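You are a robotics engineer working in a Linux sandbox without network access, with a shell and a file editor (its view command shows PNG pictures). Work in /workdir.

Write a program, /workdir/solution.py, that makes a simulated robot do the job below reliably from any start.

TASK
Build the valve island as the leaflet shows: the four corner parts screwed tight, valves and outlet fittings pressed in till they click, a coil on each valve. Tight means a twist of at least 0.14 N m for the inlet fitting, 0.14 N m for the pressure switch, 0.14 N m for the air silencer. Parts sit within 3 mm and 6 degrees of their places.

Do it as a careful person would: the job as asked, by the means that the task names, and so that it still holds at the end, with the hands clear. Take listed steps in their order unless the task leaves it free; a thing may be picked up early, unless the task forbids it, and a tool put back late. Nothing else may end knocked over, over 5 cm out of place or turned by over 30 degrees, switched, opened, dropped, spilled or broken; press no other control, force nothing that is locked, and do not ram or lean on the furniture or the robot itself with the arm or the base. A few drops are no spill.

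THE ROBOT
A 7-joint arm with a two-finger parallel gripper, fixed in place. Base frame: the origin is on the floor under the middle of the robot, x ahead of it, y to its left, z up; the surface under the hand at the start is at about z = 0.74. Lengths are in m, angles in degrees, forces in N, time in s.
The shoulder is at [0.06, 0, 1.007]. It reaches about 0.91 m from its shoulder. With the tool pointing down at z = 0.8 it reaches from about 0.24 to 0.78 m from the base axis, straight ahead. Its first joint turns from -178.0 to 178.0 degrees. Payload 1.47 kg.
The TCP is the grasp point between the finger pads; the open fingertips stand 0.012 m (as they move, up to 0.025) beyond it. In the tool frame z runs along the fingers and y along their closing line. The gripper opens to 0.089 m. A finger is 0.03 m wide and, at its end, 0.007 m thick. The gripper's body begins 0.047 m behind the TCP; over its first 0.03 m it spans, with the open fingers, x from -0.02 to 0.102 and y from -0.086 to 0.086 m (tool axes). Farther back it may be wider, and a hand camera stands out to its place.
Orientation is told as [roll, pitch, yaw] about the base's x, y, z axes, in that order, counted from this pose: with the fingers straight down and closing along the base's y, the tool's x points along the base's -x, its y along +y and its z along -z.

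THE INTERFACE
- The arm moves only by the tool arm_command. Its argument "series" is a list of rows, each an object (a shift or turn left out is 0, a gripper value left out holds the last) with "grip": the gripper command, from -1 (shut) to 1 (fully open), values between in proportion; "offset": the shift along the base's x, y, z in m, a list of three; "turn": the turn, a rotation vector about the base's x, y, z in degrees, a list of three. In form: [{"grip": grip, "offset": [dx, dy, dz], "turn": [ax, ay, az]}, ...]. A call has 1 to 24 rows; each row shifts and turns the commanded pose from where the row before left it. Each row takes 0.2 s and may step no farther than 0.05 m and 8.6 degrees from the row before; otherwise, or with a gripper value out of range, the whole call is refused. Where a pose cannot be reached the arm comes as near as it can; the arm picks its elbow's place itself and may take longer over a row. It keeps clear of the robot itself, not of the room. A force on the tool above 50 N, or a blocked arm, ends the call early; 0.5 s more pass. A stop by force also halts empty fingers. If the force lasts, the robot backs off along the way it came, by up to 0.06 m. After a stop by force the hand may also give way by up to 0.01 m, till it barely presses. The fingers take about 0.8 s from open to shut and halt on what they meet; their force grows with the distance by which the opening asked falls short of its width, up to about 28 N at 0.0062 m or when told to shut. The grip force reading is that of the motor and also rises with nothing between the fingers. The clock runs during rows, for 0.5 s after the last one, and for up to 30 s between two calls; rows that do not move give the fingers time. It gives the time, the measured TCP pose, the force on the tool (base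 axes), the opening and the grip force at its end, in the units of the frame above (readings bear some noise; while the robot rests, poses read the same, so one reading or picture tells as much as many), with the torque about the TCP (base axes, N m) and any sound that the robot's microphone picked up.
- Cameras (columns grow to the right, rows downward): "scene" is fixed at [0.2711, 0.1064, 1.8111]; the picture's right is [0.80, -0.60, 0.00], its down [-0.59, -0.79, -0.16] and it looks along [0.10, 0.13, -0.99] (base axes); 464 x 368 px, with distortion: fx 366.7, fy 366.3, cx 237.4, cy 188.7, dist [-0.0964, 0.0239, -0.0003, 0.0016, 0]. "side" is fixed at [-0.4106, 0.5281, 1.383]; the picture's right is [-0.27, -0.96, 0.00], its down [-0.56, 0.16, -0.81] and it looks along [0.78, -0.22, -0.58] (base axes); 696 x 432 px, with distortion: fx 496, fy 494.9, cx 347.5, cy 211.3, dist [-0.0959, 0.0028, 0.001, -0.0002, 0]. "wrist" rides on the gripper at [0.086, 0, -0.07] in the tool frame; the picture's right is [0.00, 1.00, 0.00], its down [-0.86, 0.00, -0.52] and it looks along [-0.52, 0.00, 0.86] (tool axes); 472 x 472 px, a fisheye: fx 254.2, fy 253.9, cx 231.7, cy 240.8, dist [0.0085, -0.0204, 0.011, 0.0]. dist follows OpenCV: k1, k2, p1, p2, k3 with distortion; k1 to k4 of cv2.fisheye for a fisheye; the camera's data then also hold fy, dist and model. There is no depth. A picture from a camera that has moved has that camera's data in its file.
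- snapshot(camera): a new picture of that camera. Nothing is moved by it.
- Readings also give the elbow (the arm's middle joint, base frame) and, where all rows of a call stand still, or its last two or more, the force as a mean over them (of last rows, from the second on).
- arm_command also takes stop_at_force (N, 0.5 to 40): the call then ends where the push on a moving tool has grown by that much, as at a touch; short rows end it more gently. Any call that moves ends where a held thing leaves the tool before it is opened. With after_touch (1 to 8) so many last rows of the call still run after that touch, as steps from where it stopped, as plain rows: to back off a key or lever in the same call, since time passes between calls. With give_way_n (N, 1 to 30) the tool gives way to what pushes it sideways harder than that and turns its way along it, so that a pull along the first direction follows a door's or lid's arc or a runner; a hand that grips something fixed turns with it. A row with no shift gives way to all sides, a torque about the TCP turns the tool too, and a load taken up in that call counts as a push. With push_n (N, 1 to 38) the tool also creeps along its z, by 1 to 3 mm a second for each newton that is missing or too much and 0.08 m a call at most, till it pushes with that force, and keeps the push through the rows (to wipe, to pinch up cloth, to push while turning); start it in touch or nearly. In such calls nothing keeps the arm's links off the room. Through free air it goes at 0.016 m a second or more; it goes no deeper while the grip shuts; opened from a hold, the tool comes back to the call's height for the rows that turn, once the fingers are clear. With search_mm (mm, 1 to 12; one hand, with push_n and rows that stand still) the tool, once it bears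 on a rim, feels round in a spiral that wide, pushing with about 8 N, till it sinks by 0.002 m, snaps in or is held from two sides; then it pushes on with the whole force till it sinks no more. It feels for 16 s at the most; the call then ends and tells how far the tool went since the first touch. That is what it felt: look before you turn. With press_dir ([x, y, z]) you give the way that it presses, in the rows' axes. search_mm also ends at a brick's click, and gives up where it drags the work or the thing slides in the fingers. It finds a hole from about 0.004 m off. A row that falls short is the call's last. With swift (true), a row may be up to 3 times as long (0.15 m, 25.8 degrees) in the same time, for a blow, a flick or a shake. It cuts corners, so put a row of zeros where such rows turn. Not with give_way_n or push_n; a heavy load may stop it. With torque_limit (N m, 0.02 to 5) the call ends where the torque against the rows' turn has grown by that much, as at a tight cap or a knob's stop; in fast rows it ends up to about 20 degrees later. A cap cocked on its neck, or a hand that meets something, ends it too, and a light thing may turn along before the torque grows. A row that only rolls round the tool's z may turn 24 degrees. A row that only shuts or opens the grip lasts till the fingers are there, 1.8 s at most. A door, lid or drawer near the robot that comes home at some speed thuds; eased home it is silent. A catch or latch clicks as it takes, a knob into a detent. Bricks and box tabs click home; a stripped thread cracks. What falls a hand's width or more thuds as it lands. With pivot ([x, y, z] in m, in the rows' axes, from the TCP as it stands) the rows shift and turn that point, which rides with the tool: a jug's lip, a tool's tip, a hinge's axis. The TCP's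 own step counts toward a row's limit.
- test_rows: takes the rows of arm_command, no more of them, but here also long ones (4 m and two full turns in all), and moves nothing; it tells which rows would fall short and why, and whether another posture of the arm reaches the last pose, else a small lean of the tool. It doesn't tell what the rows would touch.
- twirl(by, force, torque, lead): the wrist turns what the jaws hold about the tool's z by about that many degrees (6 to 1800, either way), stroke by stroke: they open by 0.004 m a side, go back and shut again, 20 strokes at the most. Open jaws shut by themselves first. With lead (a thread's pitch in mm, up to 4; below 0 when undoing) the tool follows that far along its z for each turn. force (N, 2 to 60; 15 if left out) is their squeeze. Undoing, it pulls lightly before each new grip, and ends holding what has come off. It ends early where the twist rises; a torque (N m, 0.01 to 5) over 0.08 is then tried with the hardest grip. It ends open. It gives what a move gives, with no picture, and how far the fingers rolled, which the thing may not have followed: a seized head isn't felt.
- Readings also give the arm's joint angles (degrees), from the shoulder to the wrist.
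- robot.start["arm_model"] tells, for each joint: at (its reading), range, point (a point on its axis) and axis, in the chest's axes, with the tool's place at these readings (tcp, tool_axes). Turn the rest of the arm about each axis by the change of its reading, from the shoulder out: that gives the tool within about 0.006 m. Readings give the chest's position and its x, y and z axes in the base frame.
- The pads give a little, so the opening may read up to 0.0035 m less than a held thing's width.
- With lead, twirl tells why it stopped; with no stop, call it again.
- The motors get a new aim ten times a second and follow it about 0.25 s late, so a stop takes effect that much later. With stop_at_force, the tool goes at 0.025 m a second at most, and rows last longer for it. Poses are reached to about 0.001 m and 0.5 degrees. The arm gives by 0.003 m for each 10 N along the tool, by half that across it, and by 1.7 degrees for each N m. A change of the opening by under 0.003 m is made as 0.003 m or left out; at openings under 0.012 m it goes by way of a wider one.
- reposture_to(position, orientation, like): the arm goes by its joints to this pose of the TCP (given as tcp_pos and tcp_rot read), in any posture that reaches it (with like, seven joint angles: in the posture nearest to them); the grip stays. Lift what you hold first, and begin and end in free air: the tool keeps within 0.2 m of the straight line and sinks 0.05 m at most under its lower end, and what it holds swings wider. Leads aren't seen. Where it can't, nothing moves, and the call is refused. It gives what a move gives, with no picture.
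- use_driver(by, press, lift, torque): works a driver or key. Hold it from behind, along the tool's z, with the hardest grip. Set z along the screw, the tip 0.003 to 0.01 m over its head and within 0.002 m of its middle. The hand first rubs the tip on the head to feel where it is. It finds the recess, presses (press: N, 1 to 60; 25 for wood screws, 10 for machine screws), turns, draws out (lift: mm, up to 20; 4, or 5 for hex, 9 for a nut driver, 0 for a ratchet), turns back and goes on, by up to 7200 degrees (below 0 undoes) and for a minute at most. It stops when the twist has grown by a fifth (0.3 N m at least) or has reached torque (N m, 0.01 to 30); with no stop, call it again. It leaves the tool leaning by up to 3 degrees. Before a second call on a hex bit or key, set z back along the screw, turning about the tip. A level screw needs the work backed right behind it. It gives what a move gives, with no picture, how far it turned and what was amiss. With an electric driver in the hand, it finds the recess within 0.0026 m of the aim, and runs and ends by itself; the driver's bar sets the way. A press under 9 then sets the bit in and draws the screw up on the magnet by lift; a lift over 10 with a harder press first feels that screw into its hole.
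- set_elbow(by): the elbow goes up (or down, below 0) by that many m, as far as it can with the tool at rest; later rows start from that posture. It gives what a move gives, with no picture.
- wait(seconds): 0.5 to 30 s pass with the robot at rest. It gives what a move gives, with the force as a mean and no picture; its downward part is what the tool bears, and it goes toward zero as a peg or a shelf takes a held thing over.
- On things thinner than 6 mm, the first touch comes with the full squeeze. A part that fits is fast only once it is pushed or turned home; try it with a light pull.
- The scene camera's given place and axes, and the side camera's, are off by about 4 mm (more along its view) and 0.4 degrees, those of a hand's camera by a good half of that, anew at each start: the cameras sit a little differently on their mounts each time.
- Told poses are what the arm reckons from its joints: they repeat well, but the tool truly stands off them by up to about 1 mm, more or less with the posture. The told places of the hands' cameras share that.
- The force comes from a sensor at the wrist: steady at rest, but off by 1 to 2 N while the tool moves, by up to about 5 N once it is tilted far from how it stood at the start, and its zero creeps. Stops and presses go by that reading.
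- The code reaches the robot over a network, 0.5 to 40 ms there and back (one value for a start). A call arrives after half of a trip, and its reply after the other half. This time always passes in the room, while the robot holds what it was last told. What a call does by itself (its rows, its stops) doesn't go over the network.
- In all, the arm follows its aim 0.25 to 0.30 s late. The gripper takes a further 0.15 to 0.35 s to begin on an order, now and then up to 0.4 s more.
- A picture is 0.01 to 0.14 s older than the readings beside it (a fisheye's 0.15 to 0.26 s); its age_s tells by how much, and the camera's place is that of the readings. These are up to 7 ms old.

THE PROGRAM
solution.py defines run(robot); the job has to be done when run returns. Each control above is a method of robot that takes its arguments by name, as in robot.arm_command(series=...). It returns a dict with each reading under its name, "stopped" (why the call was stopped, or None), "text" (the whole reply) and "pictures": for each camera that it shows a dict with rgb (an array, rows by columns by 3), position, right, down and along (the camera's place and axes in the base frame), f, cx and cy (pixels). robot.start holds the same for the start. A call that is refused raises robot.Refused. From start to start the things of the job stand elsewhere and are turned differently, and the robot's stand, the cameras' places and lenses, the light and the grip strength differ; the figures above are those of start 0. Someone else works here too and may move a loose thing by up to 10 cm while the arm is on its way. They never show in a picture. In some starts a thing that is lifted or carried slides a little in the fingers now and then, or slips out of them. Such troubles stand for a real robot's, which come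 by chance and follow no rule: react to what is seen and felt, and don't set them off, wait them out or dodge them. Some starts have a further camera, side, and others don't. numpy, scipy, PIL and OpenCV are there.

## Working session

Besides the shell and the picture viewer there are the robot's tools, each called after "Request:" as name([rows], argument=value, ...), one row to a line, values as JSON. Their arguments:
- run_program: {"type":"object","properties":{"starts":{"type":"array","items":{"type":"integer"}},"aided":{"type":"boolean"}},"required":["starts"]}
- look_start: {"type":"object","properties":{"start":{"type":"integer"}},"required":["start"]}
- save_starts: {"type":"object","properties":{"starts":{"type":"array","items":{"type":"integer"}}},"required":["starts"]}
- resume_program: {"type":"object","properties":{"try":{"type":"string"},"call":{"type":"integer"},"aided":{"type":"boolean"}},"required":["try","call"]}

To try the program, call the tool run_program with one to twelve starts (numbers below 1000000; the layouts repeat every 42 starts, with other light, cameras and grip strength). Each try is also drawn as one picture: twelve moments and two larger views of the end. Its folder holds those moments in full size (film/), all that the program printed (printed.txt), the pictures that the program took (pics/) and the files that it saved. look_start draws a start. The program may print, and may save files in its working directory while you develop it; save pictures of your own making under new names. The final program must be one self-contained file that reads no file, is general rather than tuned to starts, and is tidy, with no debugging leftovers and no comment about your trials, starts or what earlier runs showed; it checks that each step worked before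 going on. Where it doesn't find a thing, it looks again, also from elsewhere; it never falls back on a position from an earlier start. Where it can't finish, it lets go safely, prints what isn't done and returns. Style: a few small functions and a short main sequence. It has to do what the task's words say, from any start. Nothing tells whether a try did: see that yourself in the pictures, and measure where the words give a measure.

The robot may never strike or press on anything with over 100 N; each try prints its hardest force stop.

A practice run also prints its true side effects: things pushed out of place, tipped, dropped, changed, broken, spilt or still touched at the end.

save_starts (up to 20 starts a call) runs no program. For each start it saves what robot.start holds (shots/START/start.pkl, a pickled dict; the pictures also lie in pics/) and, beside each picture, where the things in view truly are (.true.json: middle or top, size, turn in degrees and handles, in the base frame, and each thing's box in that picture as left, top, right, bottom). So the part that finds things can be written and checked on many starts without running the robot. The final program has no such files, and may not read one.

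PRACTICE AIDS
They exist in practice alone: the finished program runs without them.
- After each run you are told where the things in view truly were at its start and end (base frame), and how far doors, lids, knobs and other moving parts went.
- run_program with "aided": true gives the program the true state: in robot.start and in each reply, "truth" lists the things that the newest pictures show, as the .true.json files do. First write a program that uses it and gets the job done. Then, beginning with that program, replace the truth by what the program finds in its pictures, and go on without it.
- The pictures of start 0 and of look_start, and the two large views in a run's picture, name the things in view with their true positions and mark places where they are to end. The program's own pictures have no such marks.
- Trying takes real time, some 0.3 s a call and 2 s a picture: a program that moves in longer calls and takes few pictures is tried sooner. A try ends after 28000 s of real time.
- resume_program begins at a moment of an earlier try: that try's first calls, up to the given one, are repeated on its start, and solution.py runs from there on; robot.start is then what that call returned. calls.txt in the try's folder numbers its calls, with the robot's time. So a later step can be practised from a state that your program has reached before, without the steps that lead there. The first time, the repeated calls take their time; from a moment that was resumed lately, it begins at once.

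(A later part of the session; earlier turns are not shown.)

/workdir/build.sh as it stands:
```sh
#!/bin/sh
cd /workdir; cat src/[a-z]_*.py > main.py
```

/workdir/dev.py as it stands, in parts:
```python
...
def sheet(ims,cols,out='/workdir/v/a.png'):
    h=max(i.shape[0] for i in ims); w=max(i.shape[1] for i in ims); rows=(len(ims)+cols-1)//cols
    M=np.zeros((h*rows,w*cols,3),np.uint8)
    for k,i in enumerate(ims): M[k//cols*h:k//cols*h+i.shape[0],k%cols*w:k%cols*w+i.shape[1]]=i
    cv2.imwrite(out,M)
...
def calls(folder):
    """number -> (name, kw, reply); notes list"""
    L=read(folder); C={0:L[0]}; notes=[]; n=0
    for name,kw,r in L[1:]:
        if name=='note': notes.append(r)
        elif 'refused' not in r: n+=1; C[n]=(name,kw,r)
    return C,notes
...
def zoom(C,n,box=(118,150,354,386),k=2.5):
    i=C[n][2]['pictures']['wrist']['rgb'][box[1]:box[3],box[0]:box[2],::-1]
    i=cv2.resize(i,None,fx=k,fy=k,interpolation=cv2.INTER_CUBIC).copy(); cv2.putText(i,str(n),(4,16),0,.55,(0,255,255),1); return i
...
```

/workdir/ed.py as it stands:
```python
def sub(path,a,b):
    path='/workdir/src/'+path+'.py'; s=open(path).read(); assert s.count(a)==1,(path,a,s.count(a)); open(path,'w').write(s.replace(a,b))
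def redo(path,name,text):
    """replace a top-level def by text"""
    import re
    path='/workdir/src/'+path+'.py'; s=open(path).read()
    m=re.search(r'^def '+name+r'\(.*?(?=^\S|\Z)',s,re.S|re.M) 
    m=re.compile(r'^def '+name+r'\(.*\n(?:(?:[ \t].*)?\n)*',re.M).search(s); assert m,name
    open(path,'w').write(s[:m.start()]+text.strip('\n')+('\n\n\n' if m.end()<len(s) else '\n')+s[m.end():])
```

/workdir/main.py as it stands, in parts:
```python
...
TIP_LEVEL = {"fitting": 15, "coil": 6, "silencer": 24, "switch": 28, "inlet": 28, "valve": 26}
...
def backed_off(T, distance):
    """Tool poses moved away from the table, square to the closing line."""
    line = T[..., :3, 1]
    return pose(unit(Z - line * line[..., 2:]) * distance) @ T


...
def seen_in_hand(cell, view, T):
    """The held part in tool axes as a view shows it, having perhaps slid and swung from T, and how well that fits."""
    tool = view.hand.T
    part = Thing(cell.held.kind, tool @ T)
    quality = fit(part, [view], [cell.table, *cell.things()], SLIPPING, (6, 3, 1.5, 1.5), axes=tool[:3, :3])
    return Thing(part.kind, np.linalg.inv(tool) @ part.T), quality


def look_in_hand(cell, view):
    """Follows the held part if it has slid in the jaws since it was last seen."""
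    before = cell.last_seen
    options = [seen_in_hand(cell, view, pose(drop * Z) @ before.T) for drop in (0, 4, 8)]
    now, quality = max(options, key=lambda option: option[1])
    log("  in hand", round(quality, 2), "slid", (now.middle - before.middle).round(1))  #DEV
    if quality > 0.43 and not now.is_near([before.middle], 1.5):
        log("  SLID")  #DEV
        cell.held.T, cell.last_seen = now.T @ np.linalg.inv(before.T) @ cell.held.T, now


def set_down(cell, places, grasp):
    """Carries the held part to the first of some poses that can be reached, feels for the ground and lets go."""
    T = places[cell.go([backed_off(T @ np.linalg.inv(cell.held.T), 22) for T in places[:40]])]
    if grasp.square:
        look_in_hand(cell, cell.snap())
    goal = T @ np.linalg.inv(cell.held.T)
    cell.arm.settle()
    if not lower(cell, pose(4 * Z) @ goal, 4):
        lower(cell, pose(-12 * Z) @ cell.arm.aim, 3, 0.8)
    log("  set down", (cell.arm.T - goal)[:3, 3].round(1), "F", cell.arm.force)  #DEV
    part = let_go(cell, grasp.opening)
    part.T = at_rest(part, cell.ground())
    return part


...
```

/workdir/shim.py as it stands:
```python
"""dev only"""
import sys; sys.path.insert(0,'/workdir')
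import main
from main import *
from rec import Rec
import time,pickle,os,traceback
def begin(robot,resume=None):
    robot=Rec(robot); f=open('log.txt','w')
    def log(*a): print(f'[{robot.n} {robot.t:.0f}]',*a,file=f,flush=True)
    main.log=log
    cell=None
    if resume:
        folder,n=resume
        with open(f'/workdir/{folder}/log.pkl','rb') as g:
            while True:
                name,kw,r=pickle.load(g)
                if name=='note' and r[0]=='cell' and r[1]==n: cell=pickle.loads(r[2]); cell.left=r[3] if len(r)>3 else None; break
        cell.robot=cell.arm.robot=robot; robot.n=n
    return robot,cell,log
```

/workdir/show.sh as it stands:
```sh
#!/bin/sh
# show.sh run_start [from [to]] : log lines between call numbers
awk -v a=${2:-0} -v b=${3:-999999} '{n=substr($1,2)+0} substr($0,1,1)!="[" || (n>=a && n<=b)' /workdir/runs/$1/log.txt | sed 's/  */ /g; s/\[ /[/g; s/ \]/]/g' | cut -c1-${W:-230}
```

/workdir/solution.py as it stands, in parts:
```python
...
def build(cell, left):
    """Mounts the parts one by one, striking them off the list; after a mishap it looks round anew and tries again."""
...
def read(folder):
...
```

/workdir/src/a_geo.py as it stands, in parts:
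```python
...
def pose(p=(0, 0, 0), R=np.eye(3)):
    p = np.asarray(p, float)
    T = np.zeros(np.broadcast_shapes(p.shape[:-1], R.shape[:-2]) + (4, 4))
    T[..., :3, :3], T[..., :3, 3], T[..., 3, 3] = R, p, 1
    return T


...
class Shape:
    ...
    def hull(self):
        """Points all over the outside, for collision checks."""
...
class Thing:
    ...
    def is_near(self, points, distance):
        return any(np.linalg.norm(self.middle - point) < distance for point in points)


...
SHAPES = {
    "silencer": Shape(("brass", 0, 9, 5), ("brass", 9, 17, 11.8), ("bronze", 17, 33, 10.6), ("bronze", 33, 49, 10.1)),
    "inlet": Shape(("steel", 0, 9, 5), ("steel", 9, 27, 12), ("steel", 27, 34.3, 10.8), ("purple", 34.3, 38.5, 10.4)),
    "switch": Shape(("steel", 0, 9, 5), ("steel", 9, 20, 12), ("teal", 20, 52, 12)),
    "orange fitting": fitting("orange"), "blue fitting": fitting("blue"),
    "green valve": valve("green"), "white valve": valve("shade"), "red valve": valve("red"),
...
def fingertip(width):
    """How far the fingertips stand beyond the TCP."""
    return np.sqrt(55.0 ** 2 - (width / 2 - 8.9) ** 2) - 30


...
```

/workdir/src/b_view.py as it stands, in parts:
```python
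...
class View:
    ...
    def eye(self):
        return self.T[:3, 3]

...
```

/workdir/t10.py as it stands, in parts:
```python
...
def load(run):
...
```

View /workdir/runs/026_start218/film.png

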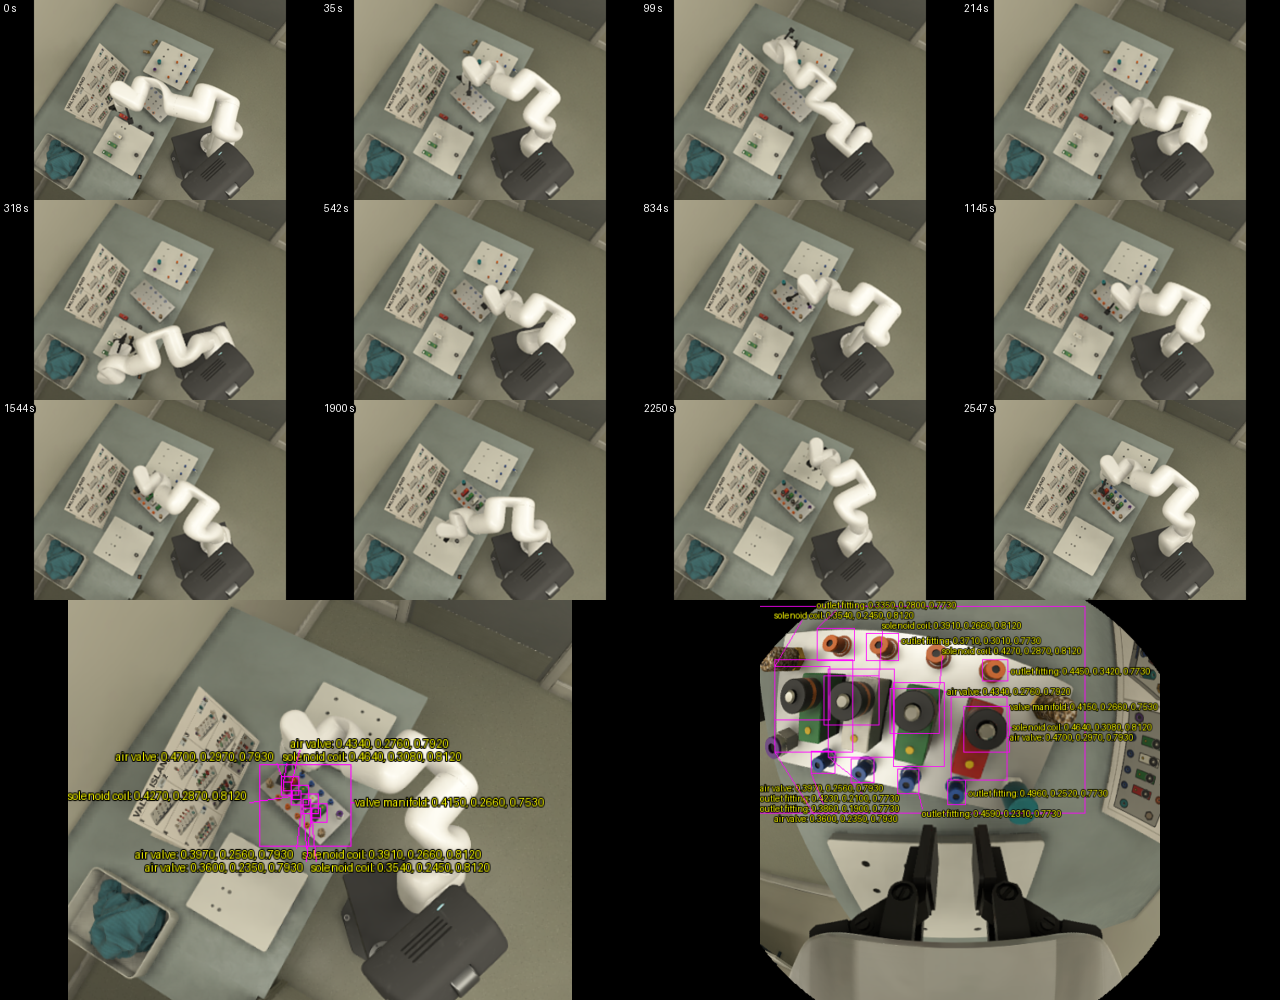

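```bash
cd /workdir && W=170 ./show.sh 026_start218 455 505; echo ......; W=170 ./show.sh 026_start218 570 700; echo ......;  W=170 ./show.sh 026_start220 85 135; cat dev.py
```

```text
[456 1209] merits [1.36 1.38] [np.float64(0.73), np.float64(0.73)]
[456 1209] seen green valve [171.7 609.2 747.1] up 1.0 moved 0.7
[460 1218] grip 22.0 for 22.0 short 0 F [-0.38 0.05 0.18]
[460 1218] held off [0.4 0.14 -0.28]
[463 1222] TROUBLE the part slipped out of the jaws
[467 1228] options [(1.68, [416.0, 266.0]), (0.57, [379.0, 245.0]), (0.27, [490.0, 309.0])]
[491 1264] survey 10 of 10 green valve [268, 531, 767] 0.00 q0.81 e0.66; coil [-8, 461, 751] 0.00 q0.38 e0.84; blue fitting [541, -57, 747] 0.00 q0.59 e0.77
[491 1264] MOUNT ('green valve', 21, 0, -9)
[491 1264] plan green valve [268. 531. 767.] up 0.0 cost 0.03 True 66 [69. 575. 779. 196. 0. 0.] -> [74. 545. 780. 132. -0. 0.]
[495 1299] merits [0.38] [np.float64(-0.03)]
[495 1299] seen green valve [271. 557.8 767.] up 0.0 moved 1.0
[499 1308] grip 0.0 for 54.0 short 0 F [-0.51 0.06 2.34]
[500 1310] TROUBLE the green valve was not grasped as planned
[503 1319] options [(1.61, [416.0, 266.0]), (0.53, [379.0, 245.0]), (0.32, [488.0, 306.0])]
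......
[571 1475] grip 22.0 for 22.0 short 0 F [-0.33 0.26 0.2]
[571 1475] held off [-0.02 0.06 0.13]
[575 1483] manifold 0.93 [-0.62 0.3 0.04] yaw 0.1
[578 1488] manifold 0.88 [0.31 -0.49 0.12] yaw 0.04
[578 1488] in hand 0.53 slid [-0. -0. 0.3]
[579 1490] over (0, 0) h 11.26 off [0.18 0.27] F [-0.4 0.2 0.7] 
[580 1494] pushed h 4.75 off [-0.07 -0.16] F [-0.2 1.3 -10.8] 
[581 1496] press 24 h -0.55 off [-0.4 -0.23] F [0.1 2. -20.2] : snap
[586 1503] manifold 0.9 [-0.13 0.02 -0.12] yaw -0.01
[586 1503] seated 0.59 [-0.17 0.12 -0.52]
[586 1503] MOUNT ('red valve', 63, 0, -9)
[586 1503] plan red valve [362. 463. 766.] up 1.0 cost 0.01 True 34 [57. 553. 791. 169. 0. -0.] -> []
[590 1512] merits [1.31 1.32] [np.float64(0.78), np.float64(0.78)]
[590 1512] seen red valve [362.2 463.1 740.] up 1.0 moved 0.4
[594 1521] grip 22.0 for 22.0 short 0 F [0.1 0.06 0.25]
[594 1521] held off [0.35 -0.52 -1.1]
[598 1527] manifold 0.94 [0.09 0.3 0.06] yaw -0.02
[601 1532] manifold 0.88 [0.03 -0.39 0.19] yaw 0.02
[601 1532] in hand 0.22 slid [-0. 0.2 9.9]
[602 1534] over (0, 0) h 22.66 off [-0.54 0.12] F [-0.3 0.7 -0.5] 
[603 1537] pushed h 22.36 off [-0.67 -0.56] F [-0.4 0.9 -10.8] 
[606 1542] manifold 0.89 [0.03 0.04 -0.01] yaw -0.02
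[606 1542] in hand 0.21 slid [-0. 0.2 8.2]
[607 1544] over (0, 0) h 22.37 off [-0.3 1.32] F [0. 0.4 -0.9] 
[608 1547] pushed h 22.37 off [-0.43 1.2] F [0.2 0.2 -10.3] 
[611 1552] manifold 0.89 [0.13 0.05 -0.27] yaw -0.0
[611 1552] in hand 0.2 slid [-0. 0.2 8.9]
[612 1554] over (-1.8, 0) h 22.65 off [-0.67 3.19] F [-0.4 0.3 -0.2] 
[613 1558] pushed h 22.74 off [-0.66 2.13] F [-0.2 0.7 -10.2] 
[616 1562] manifold 0.89 [-0.17 -0.27 0.34] yaw 0.08
[616 1562] in hand 0.17 slid [-0. 0.1 0.7]
[617 1564] over (1.8, 0) h 22.00 off [-0.12 3.49] F [-0.3 -0.1 -0.6] 
[618 1568] pushed h 22.20 off [-0.17 1.98] F [-0. 0.3 -10.4] 
[621 1572] manifold 0.88 [0.23 0.18 -0.23] yaw 0.02
[621 1572] in hand 0.16 slid [-0. 0.2 1.5]
[622 1574] over (0, 1.5) h 22.44 off [-0.24 4.18] F [-0.7 0.1 -0.4] 
[623 1578] pushed h 22.33 off [-0.22 4.01] F [-0.1 0.1 -10.] 
[626 1582] manifold 0.88 [-0.36 -0.05 -0.07] yaw -0.08
[626 1582] in hand 0.15 slid [-0. 0.1 1.6]
[627 1584] over (0, -1.5) h 22.50 off [0.11 2.53] F [-0.7 -0.2 -0.3] 
[628 1588] pushed h 22.50 off [0.13 2.6] F [-0.5 0.5 -10.1] 
[631 1592] manifold 0.9 [0.11 0.08 0.05] yaw 0.04
[631 1592] in hand 0.15 slid [-0. 0.2 1.7]
[632 1594] over (-3.6, 0) h 22.45 off [-0.33 2.4] F [-0.1 -0.2 -0.5] 
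[633 1598] pushed h 22.35 off [-0.47 2.56] F [-0.3 -0.1 -10.1] 
[636 1602] manifold 0.9 [0.02 -0.29 0.21] yaw 0.02
[636 1602] in hand 0.13 slid [-0. 0.1 1.6]
[637 1604] over (3.6, 0) h 22.14 off [0.12 3.44] F [-0.4 0.3 -0.6] 
[638 1608] pushed h 22.24 off [-0.01 2.7] F [0.1 0.4 -10.4] 
[640 1612] TROUBLE the red valve did not go in
[643 1619] in hand 0.19 slid [-0. -0.1 -1.]
[644 1620] set down [0.6 0.7 20.9] F [-0.2 -0.1 0.8]
[650 1630] options [(1.69, [415.0, 265.0]), (0.61, [379.0, 245.0]), (0.43, [488.0, 307.0])]
[674 1666] survey 9 of 9 coil [-9, 461, 751] 0.00 q0.72 e0.91; blue fitting [542, -56, 747] 0.00 q0.57 e0.83
[674 1666] MOUNT ('red valve', 63, 0, -9)
[674 1666] plan red valve [367. 468. 766.] up 1.0 cost 0.0 True 34 [57. 560. 791. 169. -0. -0.] -> []
[678 1696] merits [1.33 1.33] [np.float64(0.78), np.float64(0.78)]
[678 1696] seen red valve [367.6 467.5 740.1] up 1.0 moved 1.0
[682 1704] grip 22.0 for 22.0 short 0 F [-0.04 0.47 0.96]
[682 1704] held off [-0.2 -0.09 0.08]
[686 1712] elbow 23 -37.9 [0.4 0.4 0.2]
[688 1713] manifold 0.92 [-0.16 -0.34 -0.01] yaw 0.09
[691 1718] manifold 0.88 [-0.01 -0.18 0.29] yaw 0.01
[691 1718] in hand 0.52 slid [-0.1 -0.1 0.5]
[692 1720] over (0, 0) h 11.29 off [0.39 0.6] F [-0.4 -0.1 0.2] 
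[693 1724] pushed h 5.09 off [0.03 -0.16] F [0.1 -0.1 -10.] 
[694 1726] press 24 h -0.41 off [0.12 -0.11] F [-0. 2. -20.] : snap
[699 1733] manifold 0.91 [0.21 0.14 -0.15] yaw -0.01
[699 1733] seated 0.59 [-0.2 0.15 -0.55]
[699 1733] MOUNT ('coil', -63, 12, 33.5)
[699 1733] plan coil [117. 446. 767.] up 1.0 cost 0.16 True 34 [83. 449. 787. 263. -0. 0.] -> []
......
[87 254] grip 21.6 for 21.1 short 0 F [0.24 0.02 2.23]
[87 254] held off [0.39 0.43 0.8]
[92 268] elbow 25 15.9 [-0.1 -1.2 1.3]
[94 269] in hand 0.45 slid [-0. -0.1 1.3]
[96 273] set down [0.5 -0.2 1.2] F [0.1 0.1 0.4]
[99 278] plan silencer [217. 514. 783.] up 1.0 cost 0.01 True 33 [73. 537. 805. 302. 0. 0.] -> []
[103 283] merits [1.25 1.26] [np.float64(0.73), np.float64(0.73)]
[103 283] seen silencer [215.5 513.5 756.] up 1.0 moved 1.9
[105 289] TROUBLE the fingers met something beside the part
[109 300] options [(1.18, [400.0, 354.0]), (1.18, [400.0, 354.0]), (0.26, [291.0, 420.0])]
[133 332] survey 19 of 19 red valve [191, 335, 751] 0.00 q0.77 e0.75; blue fitting [488, 1, 747] -0.00 q0.65 e0.76; blue fitting [447, 45, 747] -0.00 q0.59 e0.83; coil [3
[133 332] MOUNT ('silencer', 113, 40, -9)
[133 332] plan silencer [216. 514. 783.] up 1.0 cost 0.01 True 33 [73. 537. 805. 57. 0. 0.] -> []
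import sys; sys.path.insert(0,'/workdir')
import json,pickle,glob,time,os
from main import *
import main
def old_view(png,cam):
    c=json.load(open(png[:-4]+'.json')); rgb=cv2.imread(png)[...,::-1].copy()
    return View(cam,{'tcp_pos':c['tcp'],'tcp_rot':c['rpy'],'width':c['width']},rgb)
def start_of(s): return pickle.load(open(f'/workdir/shots/{s}/start.pkl','rb'))
def yaw_of(T): return np.degrees(np.arctan2(T[1,0],T[0,0]))
def overlay(view,things,k=2,others=(),col=(0,255,255),all_edges=False):
    i=cv2.resize(view.raw[...,::-1],None,fx=k,fy=k,interpolation=cv2.INTER_CUBIC).copy()
    for t in things:
        local,tan,piece=t.shape.edges(spot(np.linalg.inv(t.T),view.eye)); W=apply(t.T,local); rays=W-view.eye
        d,h,c=cast([t],view.eye,rays); ok=(d-1)*np.linalg.norm(rays,axis=1)>-1.5
        for u,v in view.project(W[ok]):
            u,v=int(round((u+.5)*k-.5)),int(round((v+.5)*k-.5))
            if 0<=u<i.shape[1]-1 and 0<=v<i.shape[0]-1: i[v:v+1+(k>1),u:u+1+(k>1)]=col
    return i
def sheet(ims,cols,out='/workdir/v/a.png'):
    h=max(i.shape[0] for i in ims); w=max(i.shape[1] for i in ims); rows=(len(ims)+cols-1)//cols
    M=np.zeros((h*rows,w*cols,3),np.uint8)
    for k,i in enumerate(ims): M[k//cols*h:k//cols*h+i.shape[0],k%cols*w:k%cols*w+i.shape[1]]=i
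    cv2.imwrite(out,M)
from rec import read
def replay_views(folder):
    L=read(folder); cam=Camera(L[0][2]['pictures']['wrist']); V=[]; last=L[0][2]; notes=[]
    for n,kw,r in L[1:]:
        if n=='note': notes.append((len(V),r))
        elif n=='snapshot': V.append(View(cam,last,r['pictures']['wrist']))
        elif 'tcp_pos' in r: last=r
    F=[r for k,r in notes if r[0]=='furniture'][0]; cam.correction=F[3]
    return cam,V,[Thing(k,T) for k,T in F[1]],F[2],L
ALL=['silencer']*2+['inlet','switch']+['orange fitting']*4+['green valve']*2+['white valve','red valve']+['coil']*4+['blue fitting']*4
def keepout(frame): return [Thing("aside", frame, Shape(("table", TABLE, 870, (100, 150), -250, 270), step=50)),Thing("aside", frame, Shape(("table", TABLE, 1300, (50, 300), -300, -100), step=50))]
def tilt_of(T): return np.degrees(np.arccos(np.clip(T[2,2],-1,1)))
def crop(view,things,p,half=45,size=200):
    u,v=view.project(p); h=int(half*254/np.linalg.norm(p-view.eye)); k=max(1,round(size/(2*h)))
    i=overlay(view,things,k); i=cv2.copyMakeBorder(i,h*k,h*k,h*k,h*k,0); u,v=int(np.clip(u,0,471)),int(np.clip(v,0,471))
    return cv2.resize(i[v*k:(v+2*h)*k,u*k:(u+2*h)*k],(size,size),interpolation=cv2.INTER_AREA)
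class FakeRobot:
    def __init__(s,start): s.start=start
def cell_of(s,parts='fine'):
    cam,V,F,frame,L=replay_views(f'runs/012_start{s}')
    cam.white=tray_white(F[2:],V[:5])
    c=Cell(FakeRobot(L[0][2])); c.camera=cam; c.manifold,c.leaflet,*c.trays=F; c.frame=frame; c.keep_out=surroundings(frame,F[1]); c.views=V
    c.parts=[Thing(k,T) for k,T in pickle.load(open(f'v/{parts}{s}.pkl','rb'))]
    return c
def tdesc(T):
    p=to_polar(T); return f"r{p[1]:.0f} z{p[2]:.0f} yaw{p[3]:.0f} roll{p[4]:.0f} tilt{p[5]:.0f}"
def calls(folder):
    """number -> (name, kw, reply); notes list"""
    L=read(folder); C={0:L[0]}; notes=[]; n=0
    for name,kw,r in L[1:]:
        if name=='note': notes.append(r)
        elif 'refused' not in r: n+=1; C[n]=(name,kw,r)
    return C,notes
def cell_at(notes,n,C=None):
    c=pickle.loads([x for x in notes if x[0]=='cell' and x[1]<=n][-1][2])
    if not hasattr(c.camera,'mount'): c.camera.mount=MOUNT@c.camera.correction; c.surveys=1
    return c
def view_at(C,n,cam):
    k=n
    while 'tcp_pos' not in C[k][2]: k-=1
    return View(cam,C[k][2],C[n][2]['pictures']['wrist']['rgb'])
def zoom(C,n,box=(118,150,354,386),k=2.5):
    i=C[n][2]['pictures']['wrist']['rgb'][box[1]:box[3],box[0]:box[2],::-1]
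    i=cv2.resize(i,None,fx=k,fy=k,interpolation=cv2.INTER_CUBIC).copy(); cv2.putText(i,str(n),(4,16),0,.55,(0,255,255),1); return i
MOUNT = pose([85.7, 0, -70.3], np.array([[0, -0.8558, -0.5173], [1, 0, 0], [0, -0.5173, 0.8558]]))
```

```bash
cd /workdir && python3 - <<'EOF'
from dev import *
C,N=calls('runs/026_start218')
ims=[zoom(C,n,(60,60,412,386),1.2) for n in (493,495,595,601,636) if C[n][0]=='snapshot']
print([ (n,C[n][0]) for n in range(492,497)], [(n,C[n][0]) for n in range(594,603)])
C,N=calls('runs/026_start220')
print([(n,C[n][0],C[n][2].get('stopped'),C[n][2].get('tcp_pos'),C[n][2].get('contact_force')) for n in range(100,107)])
ims+=[zoom(C,n,(60,60,412,386),1.2) for n in (103,) if C[n][0]=='snapshot']
sheet(ims,3)
EOF
```

```text
[(492, 'arm_command'), (493, 'snapshot'), (494, 'arm_command'), (495, 'snapshot'), (496, 'arm_command')] [(594, 'arm_command'), (595, 'snapshot'), (596, 'arm_command'), (597, 'arm_command'), (598, 'snapshot'), (599, 'arm_command'), (600, 'arm_command'), (601, 'snapshot'), (602, 'arm_command')]
[(100, 'arm_command', None, [0.3002, 0.5356, 0.8639], [0.4, -0.1, 0.2]), (101, 'snapshot', None, None, None), (102, 'arm_command', None, [0.2174, 0.5139, 0.8501], [0.6, -0.1, 0.1]), (103, 'snapshot', None, None, None), (104, 'arm_command', None, [0.2148, 0.5136, 0.8405], [0.3, -0.1, 0.2]), (105, 'arm_command', "stopped in row 4: the force on the tool changed by as much as was asked; the commanded pose now lies on the row's line, as far along as the tool got", [0.2152, 0.5141, 0.8143], [0.3, -1.7, 1.3]), (106, 'arm_command', None, [0.2151, 0.5142, 0.8696], [0.4, -0.2, -0.1])]
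```

View /workdir/v/a.png

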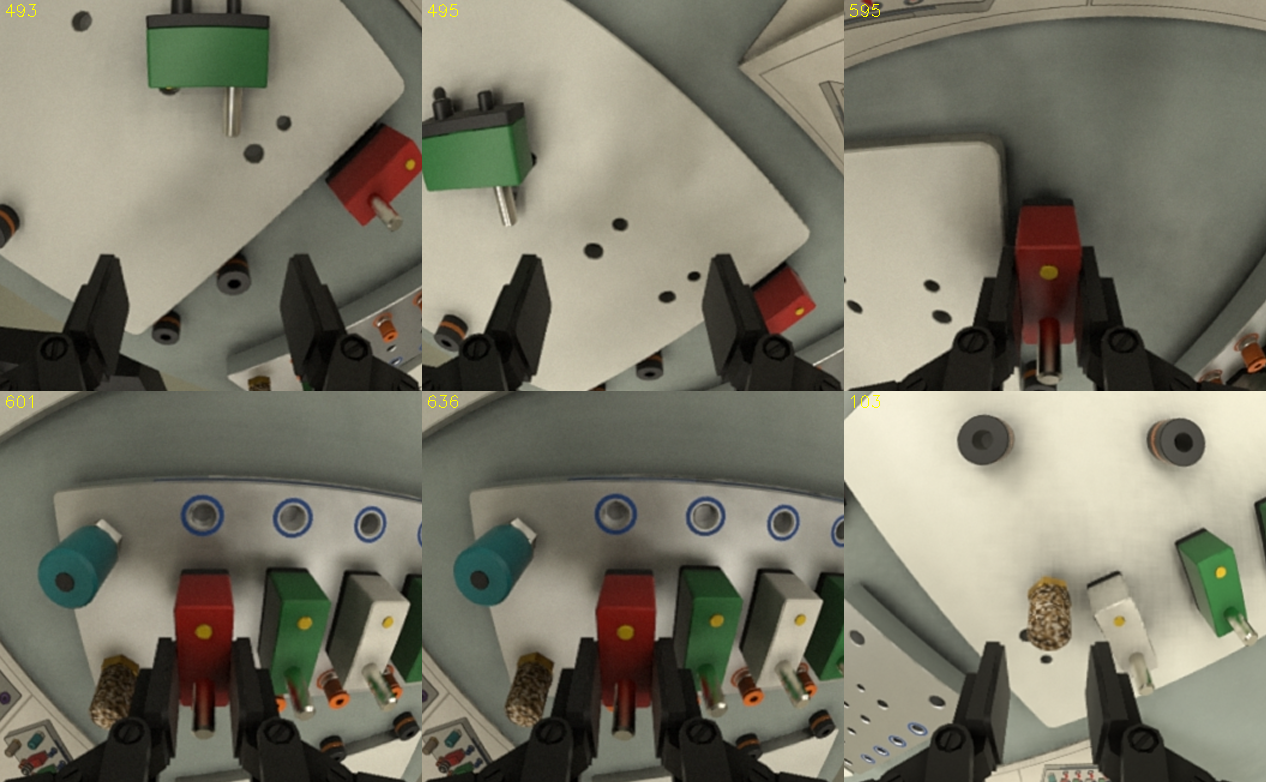

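```bash
cd /workdir && ls -t t*.py | head -8; grep -l seen_in_hand t*.py; grep -h merits runs/02[56]_start*/log.txt | sed 's/np.float64//g' | python3 -c "
import sys,re
R=[]
for l in sys.stdin:
    m=re.search(r'merits \[(.*?)\] \[(.*)\]',l); a=[float(x) for x in m[1].split()]; q=[float(x) for x in re.findall(r'-?[\d.]+',m[2])]
    k=0 if a[0]>0.9*a[-1] else -1
    R.append((q[k],a[k],l.strip()))
R.sort()
print(len(R))
for r in R[:14]: print(r)
"; grep -h "in hand" runs/02[456]_start*/log.txt | awk '{print $5}' | sort -n | uniq -c | head -30 | tr '\n' ' '
```

```text
tidy1.py
t27.py
t26.py
t25.py
t24.py
t23.py
t22.py
t6.py
819
(-0.03, 0.38, '[495 1299]   merits [0.38] [(-0.03)]')
(-0.03, 0.55, '[329 945]   merits [0.43 0.55] [(-0.02), (-0.03)]')
(0.08, 0.38, '[85 262]   merits [0.21 0.38] [(-0.03), (0.08)]')
(0.09, 0.91, '[297 842]   merits [0.91 0.9 ] [(0.09), (0.08)]')
(0.16, 0.69, '[433 1167]   merits [0.69 0.69] [(0.16), (0.36)]')
(0.18, 0.88, '[289 865]   merits [0.88 0.93] [(0.18), (0.2)]')
(0.24, 0.72, '[282 837]   merits [0.72 0.72] [(0.24), (0.24)]')
(0.26, 0.81, '[330 947]   merits [0.81 0.81] [(0.26), (0.26)]')
(0.28, 0.73, '[720 1857]   merits [0.73 0.72] [(0.28), (0.28)]')
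(0.28, 0.76, '[369 1035]   merits [0.76 0.66] [(0.28), (0.19)]')
(0.29, 0.79, '[518 1396]   merits [0.79 0.8 ] [(0.29), (0.3)]')
(0.31, 0.86, '[360 1033]   merits [0.32 0.86] [(-0.17), (0.31)]')
(0.31, 0.91, '[398 1149]   merits [0.65 0.91] [(0.08), (0.31)]')
(0.33, 0.78, '[344 1006]   merits [0.78 0.83] [(0.33), (0.32)]')
      2 0.13       3 0.15       1 0.16       4 0.17       1 0.18       1 0.19       4 0.2       5 0.21       3 0.22       4 0.23       9 0.24       6 0.25      11 0.26      11 0.27       5 0.28       7 0.29       6 0.3       3 0.31       9 0.32       7 0.33       7 0.34      10 0.35       6 0.36       7 0.37       8 0.38       9 0.39       6 0.4       8 0.41      14 0.42      12 0.43 
```

```bash
cd /workdir && cat t27.py; echo; cat t26.py; grep -H "merits \[0.43 0.55\]\|merits \[0.21 0.38\]\|merits \[0.91 0.9 \]" runs/02[56]_start*/log.txt | cut -c1-80
```

```text
from dev import *
import re
seen={}
for f in sorted(glob.glob('runs/0[12]*_start*/log.txt'))[::-1]:
    s=int(re.search(r'start(\d+)',f)[1])%42
    if s in seen or not open(f).read().count('survey'): continue
    try:
        C,N=calls(f[:-8]); c=pickle.loads([x for x in N if x[0]=='cell'][0][2])
        if not hasattr(c.camera,'mount'): c.camera.mount=MOUNT@c.camera.correction
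        ns=[k for k in C if C[k][0]=='snapshot' and 'wrist' in C[k][2]['pictures'] and k<45]
        P=apply(c.leaflet.T,grid(np.arange(297,0,-1.5),np.arange(-210,210,1.5),[0])[:,[1,0,2]])
        V=max((view_at(C,k,c.camera) for k in ns),key=lambda v:(v.shows(v.project(P)).mean()-0.9).clip(0)*5+np.ptp(v.project(P)[:,1])/300*v.shows(v.project(P)).mean()**3)
        im=(V.sample(V.project(P))*230).clip(0,255).reshape(198,280,3)[...,::-1].astype(np.uint8).copy(); cv2.putText(im,str(s),(4,14),0,.5,(0,0,255),1); seen[s]=im
    except Exception as e: print(f,e)
print(len(seen)); sheet([seen[k] for k in sorted(seen)],6)

from dev import *
out=pickle.load(open('v/inhand.pkl','rb'))
res=[]
for name,kind,n,c,v0,v1,true,slid,used in out:
    if kind=='coil' and abs(true)>1.5 and not used: true=0
    fam=kind.split()[-1]
    for v in (v0,v1): v.rgb=cv2.GaussianBlur(v.raw.astype(np.float32),(0,0),.6)
    sh=SHAPES[kind]; width=np.ptp(sh.hull[sh.hull[:,2]>TIP_LEVEL[fam],0])
    best=None
    drops=np.arange(-4,25,1.0); curves=[]
    bds=[c.backdrop(v) for v in (v0,v1)]
    for y in ([X,-X] if fam=='valve' else [X]):
        held=np.linalg.inv(pose(Z*(TIP_LEVEL[fam]+fingertip(round(width))),np.c_[np.cross(y,-Z),y,-Z]))
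        cs=[b.evidence(b.view.hand.T@pose(np.outer(drops,Z))@held,sh) for b in bds]
        if best is None or cs[0][0].max()>best[0][0].max(): best=cs
    d=[drops[(x[0]/(x[1]+50)).argmax()] for x in best]; q=[(x[0]/(x[1]+50)).max() for x in best]
    res.append((kind,d[1]-d[0]-true,d[0]))
    if abs(true)>1.5 or abs(d[1]-d[0])>2: print(name,kind,n,'true',round(true,1),'edge',slid,used,'colour',d,np.round(q,2),flush=True)
for k in SHAPES:
    r=np.array([x[1:] for x in res if x[0]==k])
    if len(r): print(k,len(r),np.percentile(r[:,0],[0,10,50,90,100]).round(1),np.percentile(r[:,1],[0,50,100]))
runs/025_start135/log.txt:[297 842]   merits [0.91 0.9 ] [np.float64(0.09), np.f
runs/025_start137/log.txt:[85 262]   merits [0.21 0.38] [np.float64(-0.03), np.f
runs/026_start220/log.txt:[329 945]   merits [0.43 0.55] [np.float64(-0.02), np.
```

```bash
cd /workdir && cat t25.py; echo; W=200 ./show.sh 026_start220 322 345; echo; W=200 ./show.sh 025_start137 78 100
```

```text
"""collect in-hand pairs at entry"""
from dev import *
import re
out=[]
TYP={'fitting':1.0,'valve':4.6,'coil':0.6,'silencer':5.0,'inlet':5.1,'switch':5.4}
for f in sorted(glob.glob('runs/02[3-5]_start*/log.txt')):
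    if '023_start11' in f or '023_start9/' in f: continue
    L=open(f).read().split('\n'); C,N=calls(f[:-8]); got=False
    for i,l in enumerate(L):
        if 'MOUNT' in l: kind=re.search(r"'(.*?)'",l)[1]
        if 'held off' in l: n0=int(l.split()[0][1:])+1; got=False
        if ' over (0, 0)' in l and not got:
            got=True; j=i-1; used='SLID' in L[j]; j-=used
            n1=int(L[j].split()[0][1:]); slid=float(re.search(r'slid \[(.*?)\]',L[j])[1].split()[2])
            if 'pushed' not in L[i+1]: continue
            h=float(re.search(r'pushed h (\S+)',L[i+1])[1]); true=h-TYP[kind.split()[-1]]+used*slid
            if abs(true)>1.5 or len(out)%3==0 or kind=='silencer':
                c=cell_at(N,n1); c.parts=[]; out.append((f[5:-8],kind,n1,c,view_at(C,n0,c.camera),view_at(C,n1,c.camera),true,slid,used))
            else: out.append(None)
out=[o for o in out if o]
for o in out:
    for v in o[4:6]: v.rgb=None
pickle.dump(out,open('v/inhand.pkl','wb')); print(len(out))
for o in out:
    if abs(o[6])>1.5: print(o[:3],round(o[6],1),o[7],o[8])

[322 930] manifold 0.87 [-0.33 -0.27 -0.25] yaw 0.04
[322 930] seated 0.61 [0.17 0.19 0.]
[322 930] MOUNT ('white valve', -21, 0, -9)
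[322 930] plan white valve [221. 560. 773.] up 1.0 cost 0.34 True 34 [74. 583. 798. 328. 0. -0.] -> []
[325 942] elbow 22 17.0 [0.3 -0.2 -2.1]
[329 945] merits [0.43 0.55] [np.float64(-0.02), np.float64(-0.03)]
[329 945] seen white valve [220.1 560.1 747.] up 1.0 moved 0.6
[333 956] grip 21.9 for 22.0 short 0 F [0.5 0.08 -0.41]
[333 956] held off [-0.32 -0.24 -0.51]
[338 964] manifold 0.94 [0.34 0.5 -0.14] yaw -0.03
[341 969] manifold 0.9 [0.06 -0.17 0.06] yaw -0.02
[341 969] in hand 0.6 slid [-0.1 0.2 0.4]
[342 971] over (0, 0) h 10.95 off [-0.19 -0.56] F [0.3 0.7 1.3] 
[343 975] pushed h 4.85 off [0.34 -0.01] F [-0.2 0. -10.] 
[344 977] press 24 h -0.35 off [0.37 0.03] F [-1.5 0.2 -19.6] : snap

[81 246] manifold 0.79 [0.04 0.06 -0.33] yaw 0.01
[81 246] seated 0.55 [-0.06 0.04 -0.45]
[81 246] MOUNT ('silencer', 113, 40, -9)
[81 246] plan silencer [618. 377. 752.] up 0.0 cost 0.94 False 56 [34. 676. 769. 191. 0. 0.] -> [27. 595. 785. 198. 0. -0.]
[85 262] merits [0.21 0.38] [np.float64(-0.03), np.float64(0.08)]
[85 262] seen silencer [668.6 384.5 751.7] up 0.0 moved 66.6
[85 262] plan silencer [662. 410. 752.] up 0.0 cost 0.18 True 35 [34. 729. 770. 69. -0. -20.] -> [28. 592. 786. 96. 0. -20.]
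[89 281] merits [1.33 1.33] [np.float64(0.85), np.float64(0.85)]
[89 281] seen silencer [668.3 384.5 751.7] up -0.0 moved 0.4
[93 291] grip 21.6 for 21.1 short 0 F [0.59 -0.07 0.47]
[93 291] held off [-0.28 -0.1 -0.23]
[97 295] in hand 0.21 0.34 first [0. -0. -0.1] slid [-0. 0.1 1.8] 1.5
[99 299] set down [0.6 -0.1 0.2] F [0.9 0.1 0.6]
```

```bash
cd /workdir && sed -i "s/runs\/02\[3-5\]_start/runs\/02[3-6]_start/" t25.py && python3 t25.py | tail -40 && cat > t28.py <<'EOF'
from dev import *
out=pickle.load(open('v/inhand.pkl','rb'))
res=[]
for name,kind,n,c,v0,v1,true,slid,used in out:
    if kind=='coil' and abs(true)>1.5 and not used: true=0
    fam=kind.split()[-1]
    for v in (v0,v1): v.rgb=cv2.GaussianBlur(v.raw.astype(np.float32),(0,0),.6)
    sh=SHAPES[kind]; width=np.ptp(sh.hull[sh.hull[:,2]>TIP_LEVEL[fam],0])
    c.held=Thing(kind,np.eye(4))
    firsts=[seen_in_hand(c,v0,np.linalg.inv(pose(Z*(TIP_LEVEL[fam]+fingertip(round(width))),np.c_[np.cross(y,-Z),y,-Z]))) for y in ([X,-X] if fam=='valve' else [X])]
    before,q0=max(firsts,key=lambda o:o[1])
    opts=[seen_in_hand(c,v1,pose(d*Z)@before.T) for d in range(0,21,4)]
    res.append((name,kind,n,true,q0,[((o.middle-before.middle)[2],q) for o,q in opts]))
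pickle.dump(res,open('v/inhand_res.pkl','wb'))
for name,kind,n,true,q0,o in res:
    a=max(o[:3],key=lambda x:x[1]); b=max(o,key=lambda x:x[1])
    if abs(true)>3 or (abs(b[0]-a[0])>1.5): print(name,kind,n,'true %.1f q0 %.2f narrow %.1f %.2f wide %.1f %.2f'%(true,q0,*a,*b))
EOF
python3 t28.py
```

```text
('024_start33', 'coil', 544) 3.4 2.9 True
('024_start36', 'coil', 505) 2.9 -0.3 False
('024_start51', 'switch', 241) 2.6 2.4 True
('024_start51', 'red valve', 617) 11.3 11.5 True
('025_start131', 'orange fitting', 237) 1.7 1.1 False
('025_start135', 'silencer', 264) 17.5 7.1 False
('025_start142', 'coil', 514) 9.5 -0.2 False
('025_start142', 'coil', 535) 8.6 -0.2 False
('025_start142', 'coil', 577) 6.3 -0.1 False
('025_start153', 'red valve', 485) 3.9 4.0 True
('025_start155', 'white valve', 341) 1.6 0.2 False
('025_start155', 'coil', 449) 11.8 -0.2 False
('025_start155', 'coil', 472) 11.7 -0.1 False
('025_start155', 'coil', 493) 11.5 -0.4 False
('025_start155', 'coil', 516) 13.5 -0.1 False
('025_start157', 'white valve', 293) 1.8 0.2 False
('025_start157', 'coil', 398) 11.6 -0.2 False
('025_start157', 'coil', 421) 10.2 -0.3 False
('025_start157', 'coil', 443) 11.9 -0.2 False
('025_start157', 'coil', 464) 8.9 -0.4 False
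('026_start211', 'coil', 510) 9.4 0.1 False
('026_start211', 'coil', 532) 10.8 -0.2 False
('026_start211', 'coil', 554) 13.0 -0.1 False
('026_start211', 'coil', 577) 8.5 -0.3 False
('026_start211', 'blue fitting', 782) 2.7 3.2 True
('026_start213', 'green valve', 457) 24.1 -2.6 False
('026_start213', 'coil', 561) 3.9 -0.1 False
('026_start213', 'coil', 645) 2.4 -0.4 False
('026_start213', 'coil', 692) 1.8 1.9 True
('026_start214', 'orange fitting', 309) 1.7 2.0 True
('026_start214', 'white valve', 355) 5.7 5.7 True
('026_start214', 'coil', 425) 1.7 -0.2 False
('026_start214', 'coil', 447) 1.5 1.4 False
('026_start217', 'silencer', 51) 10.5 7.8 False
('026_start218', 'orange fitting', 268) 1.8 1.7 True
('026_start218', 'red valve', 601) 17.8 9.9 False
('026_start218', 'coil', 715) 5.3 -0.1 False
('026_start224', 'green valve', 324) 3.1 3.3 True
('026_start224', 'coil', 416) 2.0 -0.1 False
('026_start224', 'blue fitting', 707) 1.7 1.7 True
023_start14 coil 465 true 12.4 q0 0.72 narrow 1.9 0.78 wide 1.9 0.78
023_start14 coil 486 true 7.3 q0 0.46 narrow 3.3 0.58 wide 3.3 0.58
023_start21 silencer 111 true 0.1 q0 0.19 narrow -0.0 0.18 wide 9.7 0.18
023_start21 white valve 377 true 5.1 q0 0.46 narrow 0.0 0.65 wide 0.0 0.65
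023_start30 red valve 466 true 4.8 q0 0.46 narrow 4.6 0.48 wide 4.6 0.48
024_start29 silencer 156 true 0.7 q0 0.27 narrow 0.0 0.19 wide 22.1 0.23
024_start32 green valve 528 true 8.1 q0 0.61 narrow 6.0 0.55 wide 6.0 0.55
024_start33 coil 544 true 3.4 q0 0.66 narrow 2.7 0.67 wide 2.7 0.67
024_start36 silencer 51 true 0.1 q0 0.41 narrow -0.8 0.21 wide 8.2 0.22
024_start51 red valve 617 true 11.3 q0 0.48 narrow 11.5 0.54 wide 11.5 0.54
025_start135 silencer 264 true 17.5 q0 0.22 narrow 7.5 0.25 wide 18.5 0.38
025_start137 silencer 73 true -0.1 q0 0.21 narrow 0.0 0.16 wide 22.0 0.18
025_start153 red valve 485 true 3.9 q0 0.46 narrow 4.2 0.52 wide 4.2 0.52
026_start210 silencer 98 true 0.5 q0 0.30 narrow 7.9 0.18 wide 20.6 0.24
026_start213 silencer 55 true 0.0 q0 0.26 narrow -0.4 0.15 wide 16.3 0.18
026_start213 green valve 457 true 24.1 q0 0.50 narrow -2.5 0.44 wide 23.4 0.58
026_start214 white valve 355 true 5.7 q0 0.48 narrow 5.5 0.45 wide 5.5 0.45
026_start217 silencer 51 true 10.5 q0 0.25 narrow 8.0 0.29 wide 11.9 0.43
026_start218 silencer 73 true -0.1 q0 0.24 narrow 0.1 0.21 wide 20.2 0.21
026_start218 red valve 601 true 17.8 q0 0.43 narrow 11.0 0.21 wide 21.3 0.37
026_start224 green valve 324 true 3.1 q0 0.49 narrow 2.9 0.56 wide 2.9 0.56
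```

```bash
cd /workdir && W=170 ./show.sh 026_start213 440 500; python3 - <<'EOF'
from dev import *
C,N=calls('runs/026_start213')
ns=[n for n in range(448,485) if C[n][0]=='snapshot']
sheet([zoom(C,n,(130,150,342,386),1.4) for n in ns[:8]],4)
EOF
```

```text
[442 1198] manifold 0.88 [0.11 0.34 -0.01] yaw -0.04
[442 1198] seated 0.63 [0.07 -0.14 -1.05]
[442 1198] MOUNT ('green valve', 21, 0, -9)
[442 1198] plan green valve [502. 460. 773.] up 1.0 cost 0.0 True 34 [46. 638. 798. 134. -0. 0.] -> []
[446 1205] merits [1.43 1.44] [np.float64(0.79), np.float64(0.79)]
[446 1205] seen green valve [501.9 459.9 747.1] up 1.0 moved 0.7
[450 1214] grip 22.0 for 22.0 short 0 F [-0.86 0.08 0.54]
[450 1214] held off [1.05 0.3 -1.]
[454 1220] manifold 0.96 [-0.2 -0.23 -0.15] yaw 0.01
[457 1224] manifold 0.91 [0.01 -0.38 -0.1] yaw 0.03
[457 1224] in hand 0.35 slid [-0.1 -0.1 -2.6]
[458 1226] over (0, 0) h 32.09 off [0.01 0.06] F [0.1 -0.2 -1.1] 
[459 1230] pushed h 28.71 off [3.29 0.29] F [1. -1.6 -10.7] 
[462 1234] manifold 0.9 [0.18 0.47 0.31] yaw -0.05
[462 1234] in hand 0.31 slid [-0.1 -0.1 -3.4]
[463 1236] over (0, 0) h 30.79 off [2.19 0.27] F [0.1 -1.2 -1.1] 
[464 1240] pushed h 27.51 off [4.89 -0.02] F [0.4 -0.8 -9.5] 
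[467 1244] manifold 0.89 [-0.2 -0.04 -0.07] yaw -0.06
[467 1244] in hand 0.27 slid [-0.1 -0.1 -3.8]
[468 1246] over (-1.8, 0) h 30.88 off [4.4 -0.04] F [0.3 -1.1 -1.3] 
[469 1250] pushed h 27.09 off [6.32 0.08] F [0.7 -0.7 -9.3] 
[472 1254] manifold 0.9 [0.05 -0.08 0.04] yaw 0.03
[472 1254] in hand 0.28 slid [0. -0. 14.4]
[473 1256] over (1.8, 0) h 28.73 off [5.75 -0.08] F [0.3 0.5 1.7] 
[474 1260] pushed h 24.96 off [8.8 -0.41] F [-0.3 -1.4 -10.2] 
[476 1264] caught h 25.55 off [8.59 -0.63] F [-0.4 -1.1 -0.9] 
[477 1266] press 24 h 24.60 off [9.07 -0.28] F [-1.7 -3.5 -20.] 
[478 1269] press 31 h 23.74 off [8.77 -0.09] F [-1.2 -1.4 -29.] 
[479 1272] press 38 h 19.04 off [4.11 -0.1] F [-2.4 -0.3 -34.4] : snap
[484 1279] manifold 0.91 [-0.06 0.09 0.01] yaw 0.02
[484 1279] seated 0.63 [0.18 -0.15 -0.54]
[484 1279] MOUNT ('red valve', 63, 0, -9)
[484 1279] plan red valve [485. 225. 766.] up 1.0 cost 0.09 True 34 [28. 481. 791. 150. -0. -0.] -> []
[488 1286] merits [1.28 1.28] [np.float64(0.79), np.float64(0.79)]
[488 1286] seen red valve [485.1 224.8 740.1] up 1.0 moved 0.3
[492 1295] grip 22.0 for 22.0 short 0 F [-0.61 -0.01 0.79]
[492 1295] held off [0.72 -0.33 -0.7]
[495 1300] TROUBLE the part slipped out of the jaws
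[499 1305] options [(1.74, [430.0, 56.0]), (0.58, [389.0, 67.0]), (0.49, [349.0, 77.0])]
```

View /workdir/v/a.png

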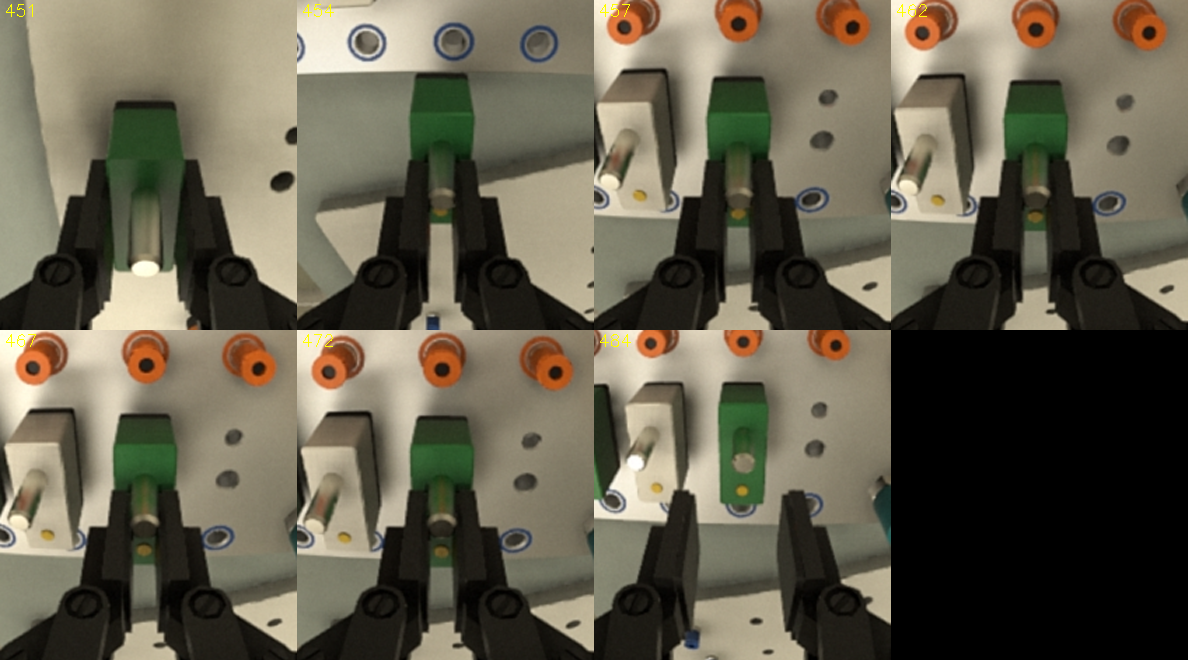

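```bash
cd /workdir && python3 - <<'EOF'
from ed import *
sub('g_job','''for drop in (0, 4, 8)]''','''for drop in range(0, 25, 4)]''')
sub('g_job','''    if quality > 0.43 and not now.is_near([before.middle], 1.5):''','''    if quality > np.clip(options[0][1] + 0.1, 0.33, 0.43) and not now.is_near([before.middle], 1.5):''')
sub('g_job','''backed_off(T @ np.linalg.inv(cell.held.T), 22)''','''backed_off(T @ np.linalg.inv(cell.held.T), 28)''')
import pickle,numpy as np
for name,kind,n,true,q0,o in pickle.load(open('v/inhand_res.pkl','rb')):
    b=max(o,key=lambda x:x[1]); got=b[0] if b[1]>np.clip(o[0][1]+.1,.33,.43) and abs(b[0])>1.5 else 0
    if abs(got-true)>1.8: print(name,kind,n,round(true,1),round(got,1),round(b[1],2))
EOF
./build.sh; cat sol_dev.py
```

```text
023_start10 orange fitting 253 2.3 0 0.47
023_start14 coil 465 12.4 1.9 0.78
023_start14 coil 486 7.3 3.3 0.58
023_start21 white valve 377 5.1 0 0.65
024_start32 green valve 528 8.1 6.0 0.55
025_start157 white valve 293 1.8 0 0.73
026_start218 red valve 601 17.8 21.3 0.37
import sys; sys.path.insert(0,'/workdir')
from shim import *
import json
def run(robot):
    resume=json.load(open('/workdir/resume.json')) if robot.start['t']>0 else None
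    robot,cell,log=begin(robot,resume); t0=time.time()
    try:
        if cell: build(cell,cell.left); free_hand(cell); print('left',len(cell.left))
        else: main.run(robot)
    except Exception: log(traceback.format_exc()); print(traceback.format_exc()[-400:])
    print('t',robot.t,'real',round(time.time()-t0),'cpu',round(time.process_time()))
```

```bash
cd /workdir && python3 - <<'EOF'
s=open('sol_dev.py').read().replace("build(cell,cell.left)","cell.left=cell.left[:resume[2]] if len(resume)>2 else cell.left; build(cell,cell.left)").replace("begin(robot,resume)","begin(robot,resume and resume[:2])")
open('sol_dev.py','w').write(s)
EOF
cat shim.py; cp solution.py sol_026.py; cp sol_dev.py solution.py; echo '["runs/026_start213", 442, 1]' > resume.json; grep -n "" runs/026_start213/calls.txt | sed -n '441,444p' | cut -c1-100
```

```text
"""dev only"""
import sys; sys.path.insert(0,'/workdir')
import main
from main import *
from rec import Rec
import time,pickle,os,traceback
def begin(robot,resume=None):
    robot=Rec(robot); f=open('log.txt','w')
    def log(*a): print(f'[{robot.n} {robot.t:.0f}]',*a,file=f,flush=True)
    main.log=log
    cell=None
    if resume:
        folder,n=resume
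        with open(f'/workdir/{folder}/log.pkl','rb') as g:
            while True:
                name,kw,r=pickle.load(g)
                if name=='note' and r[0]=='cell' and r[1]==n: cell=pickle.loads(r[2]); cell.left=r[3] if len(r)>3 else None; break
        cell.robot=cell.arm.robot=robot; robot.n=n
    return robot,cell,log
441:441 1198.1 s arm_command
442:442 1198.1 s snapshot
443:443 1203.3 s arm_command
444:444 1203.3 s snapshot
```

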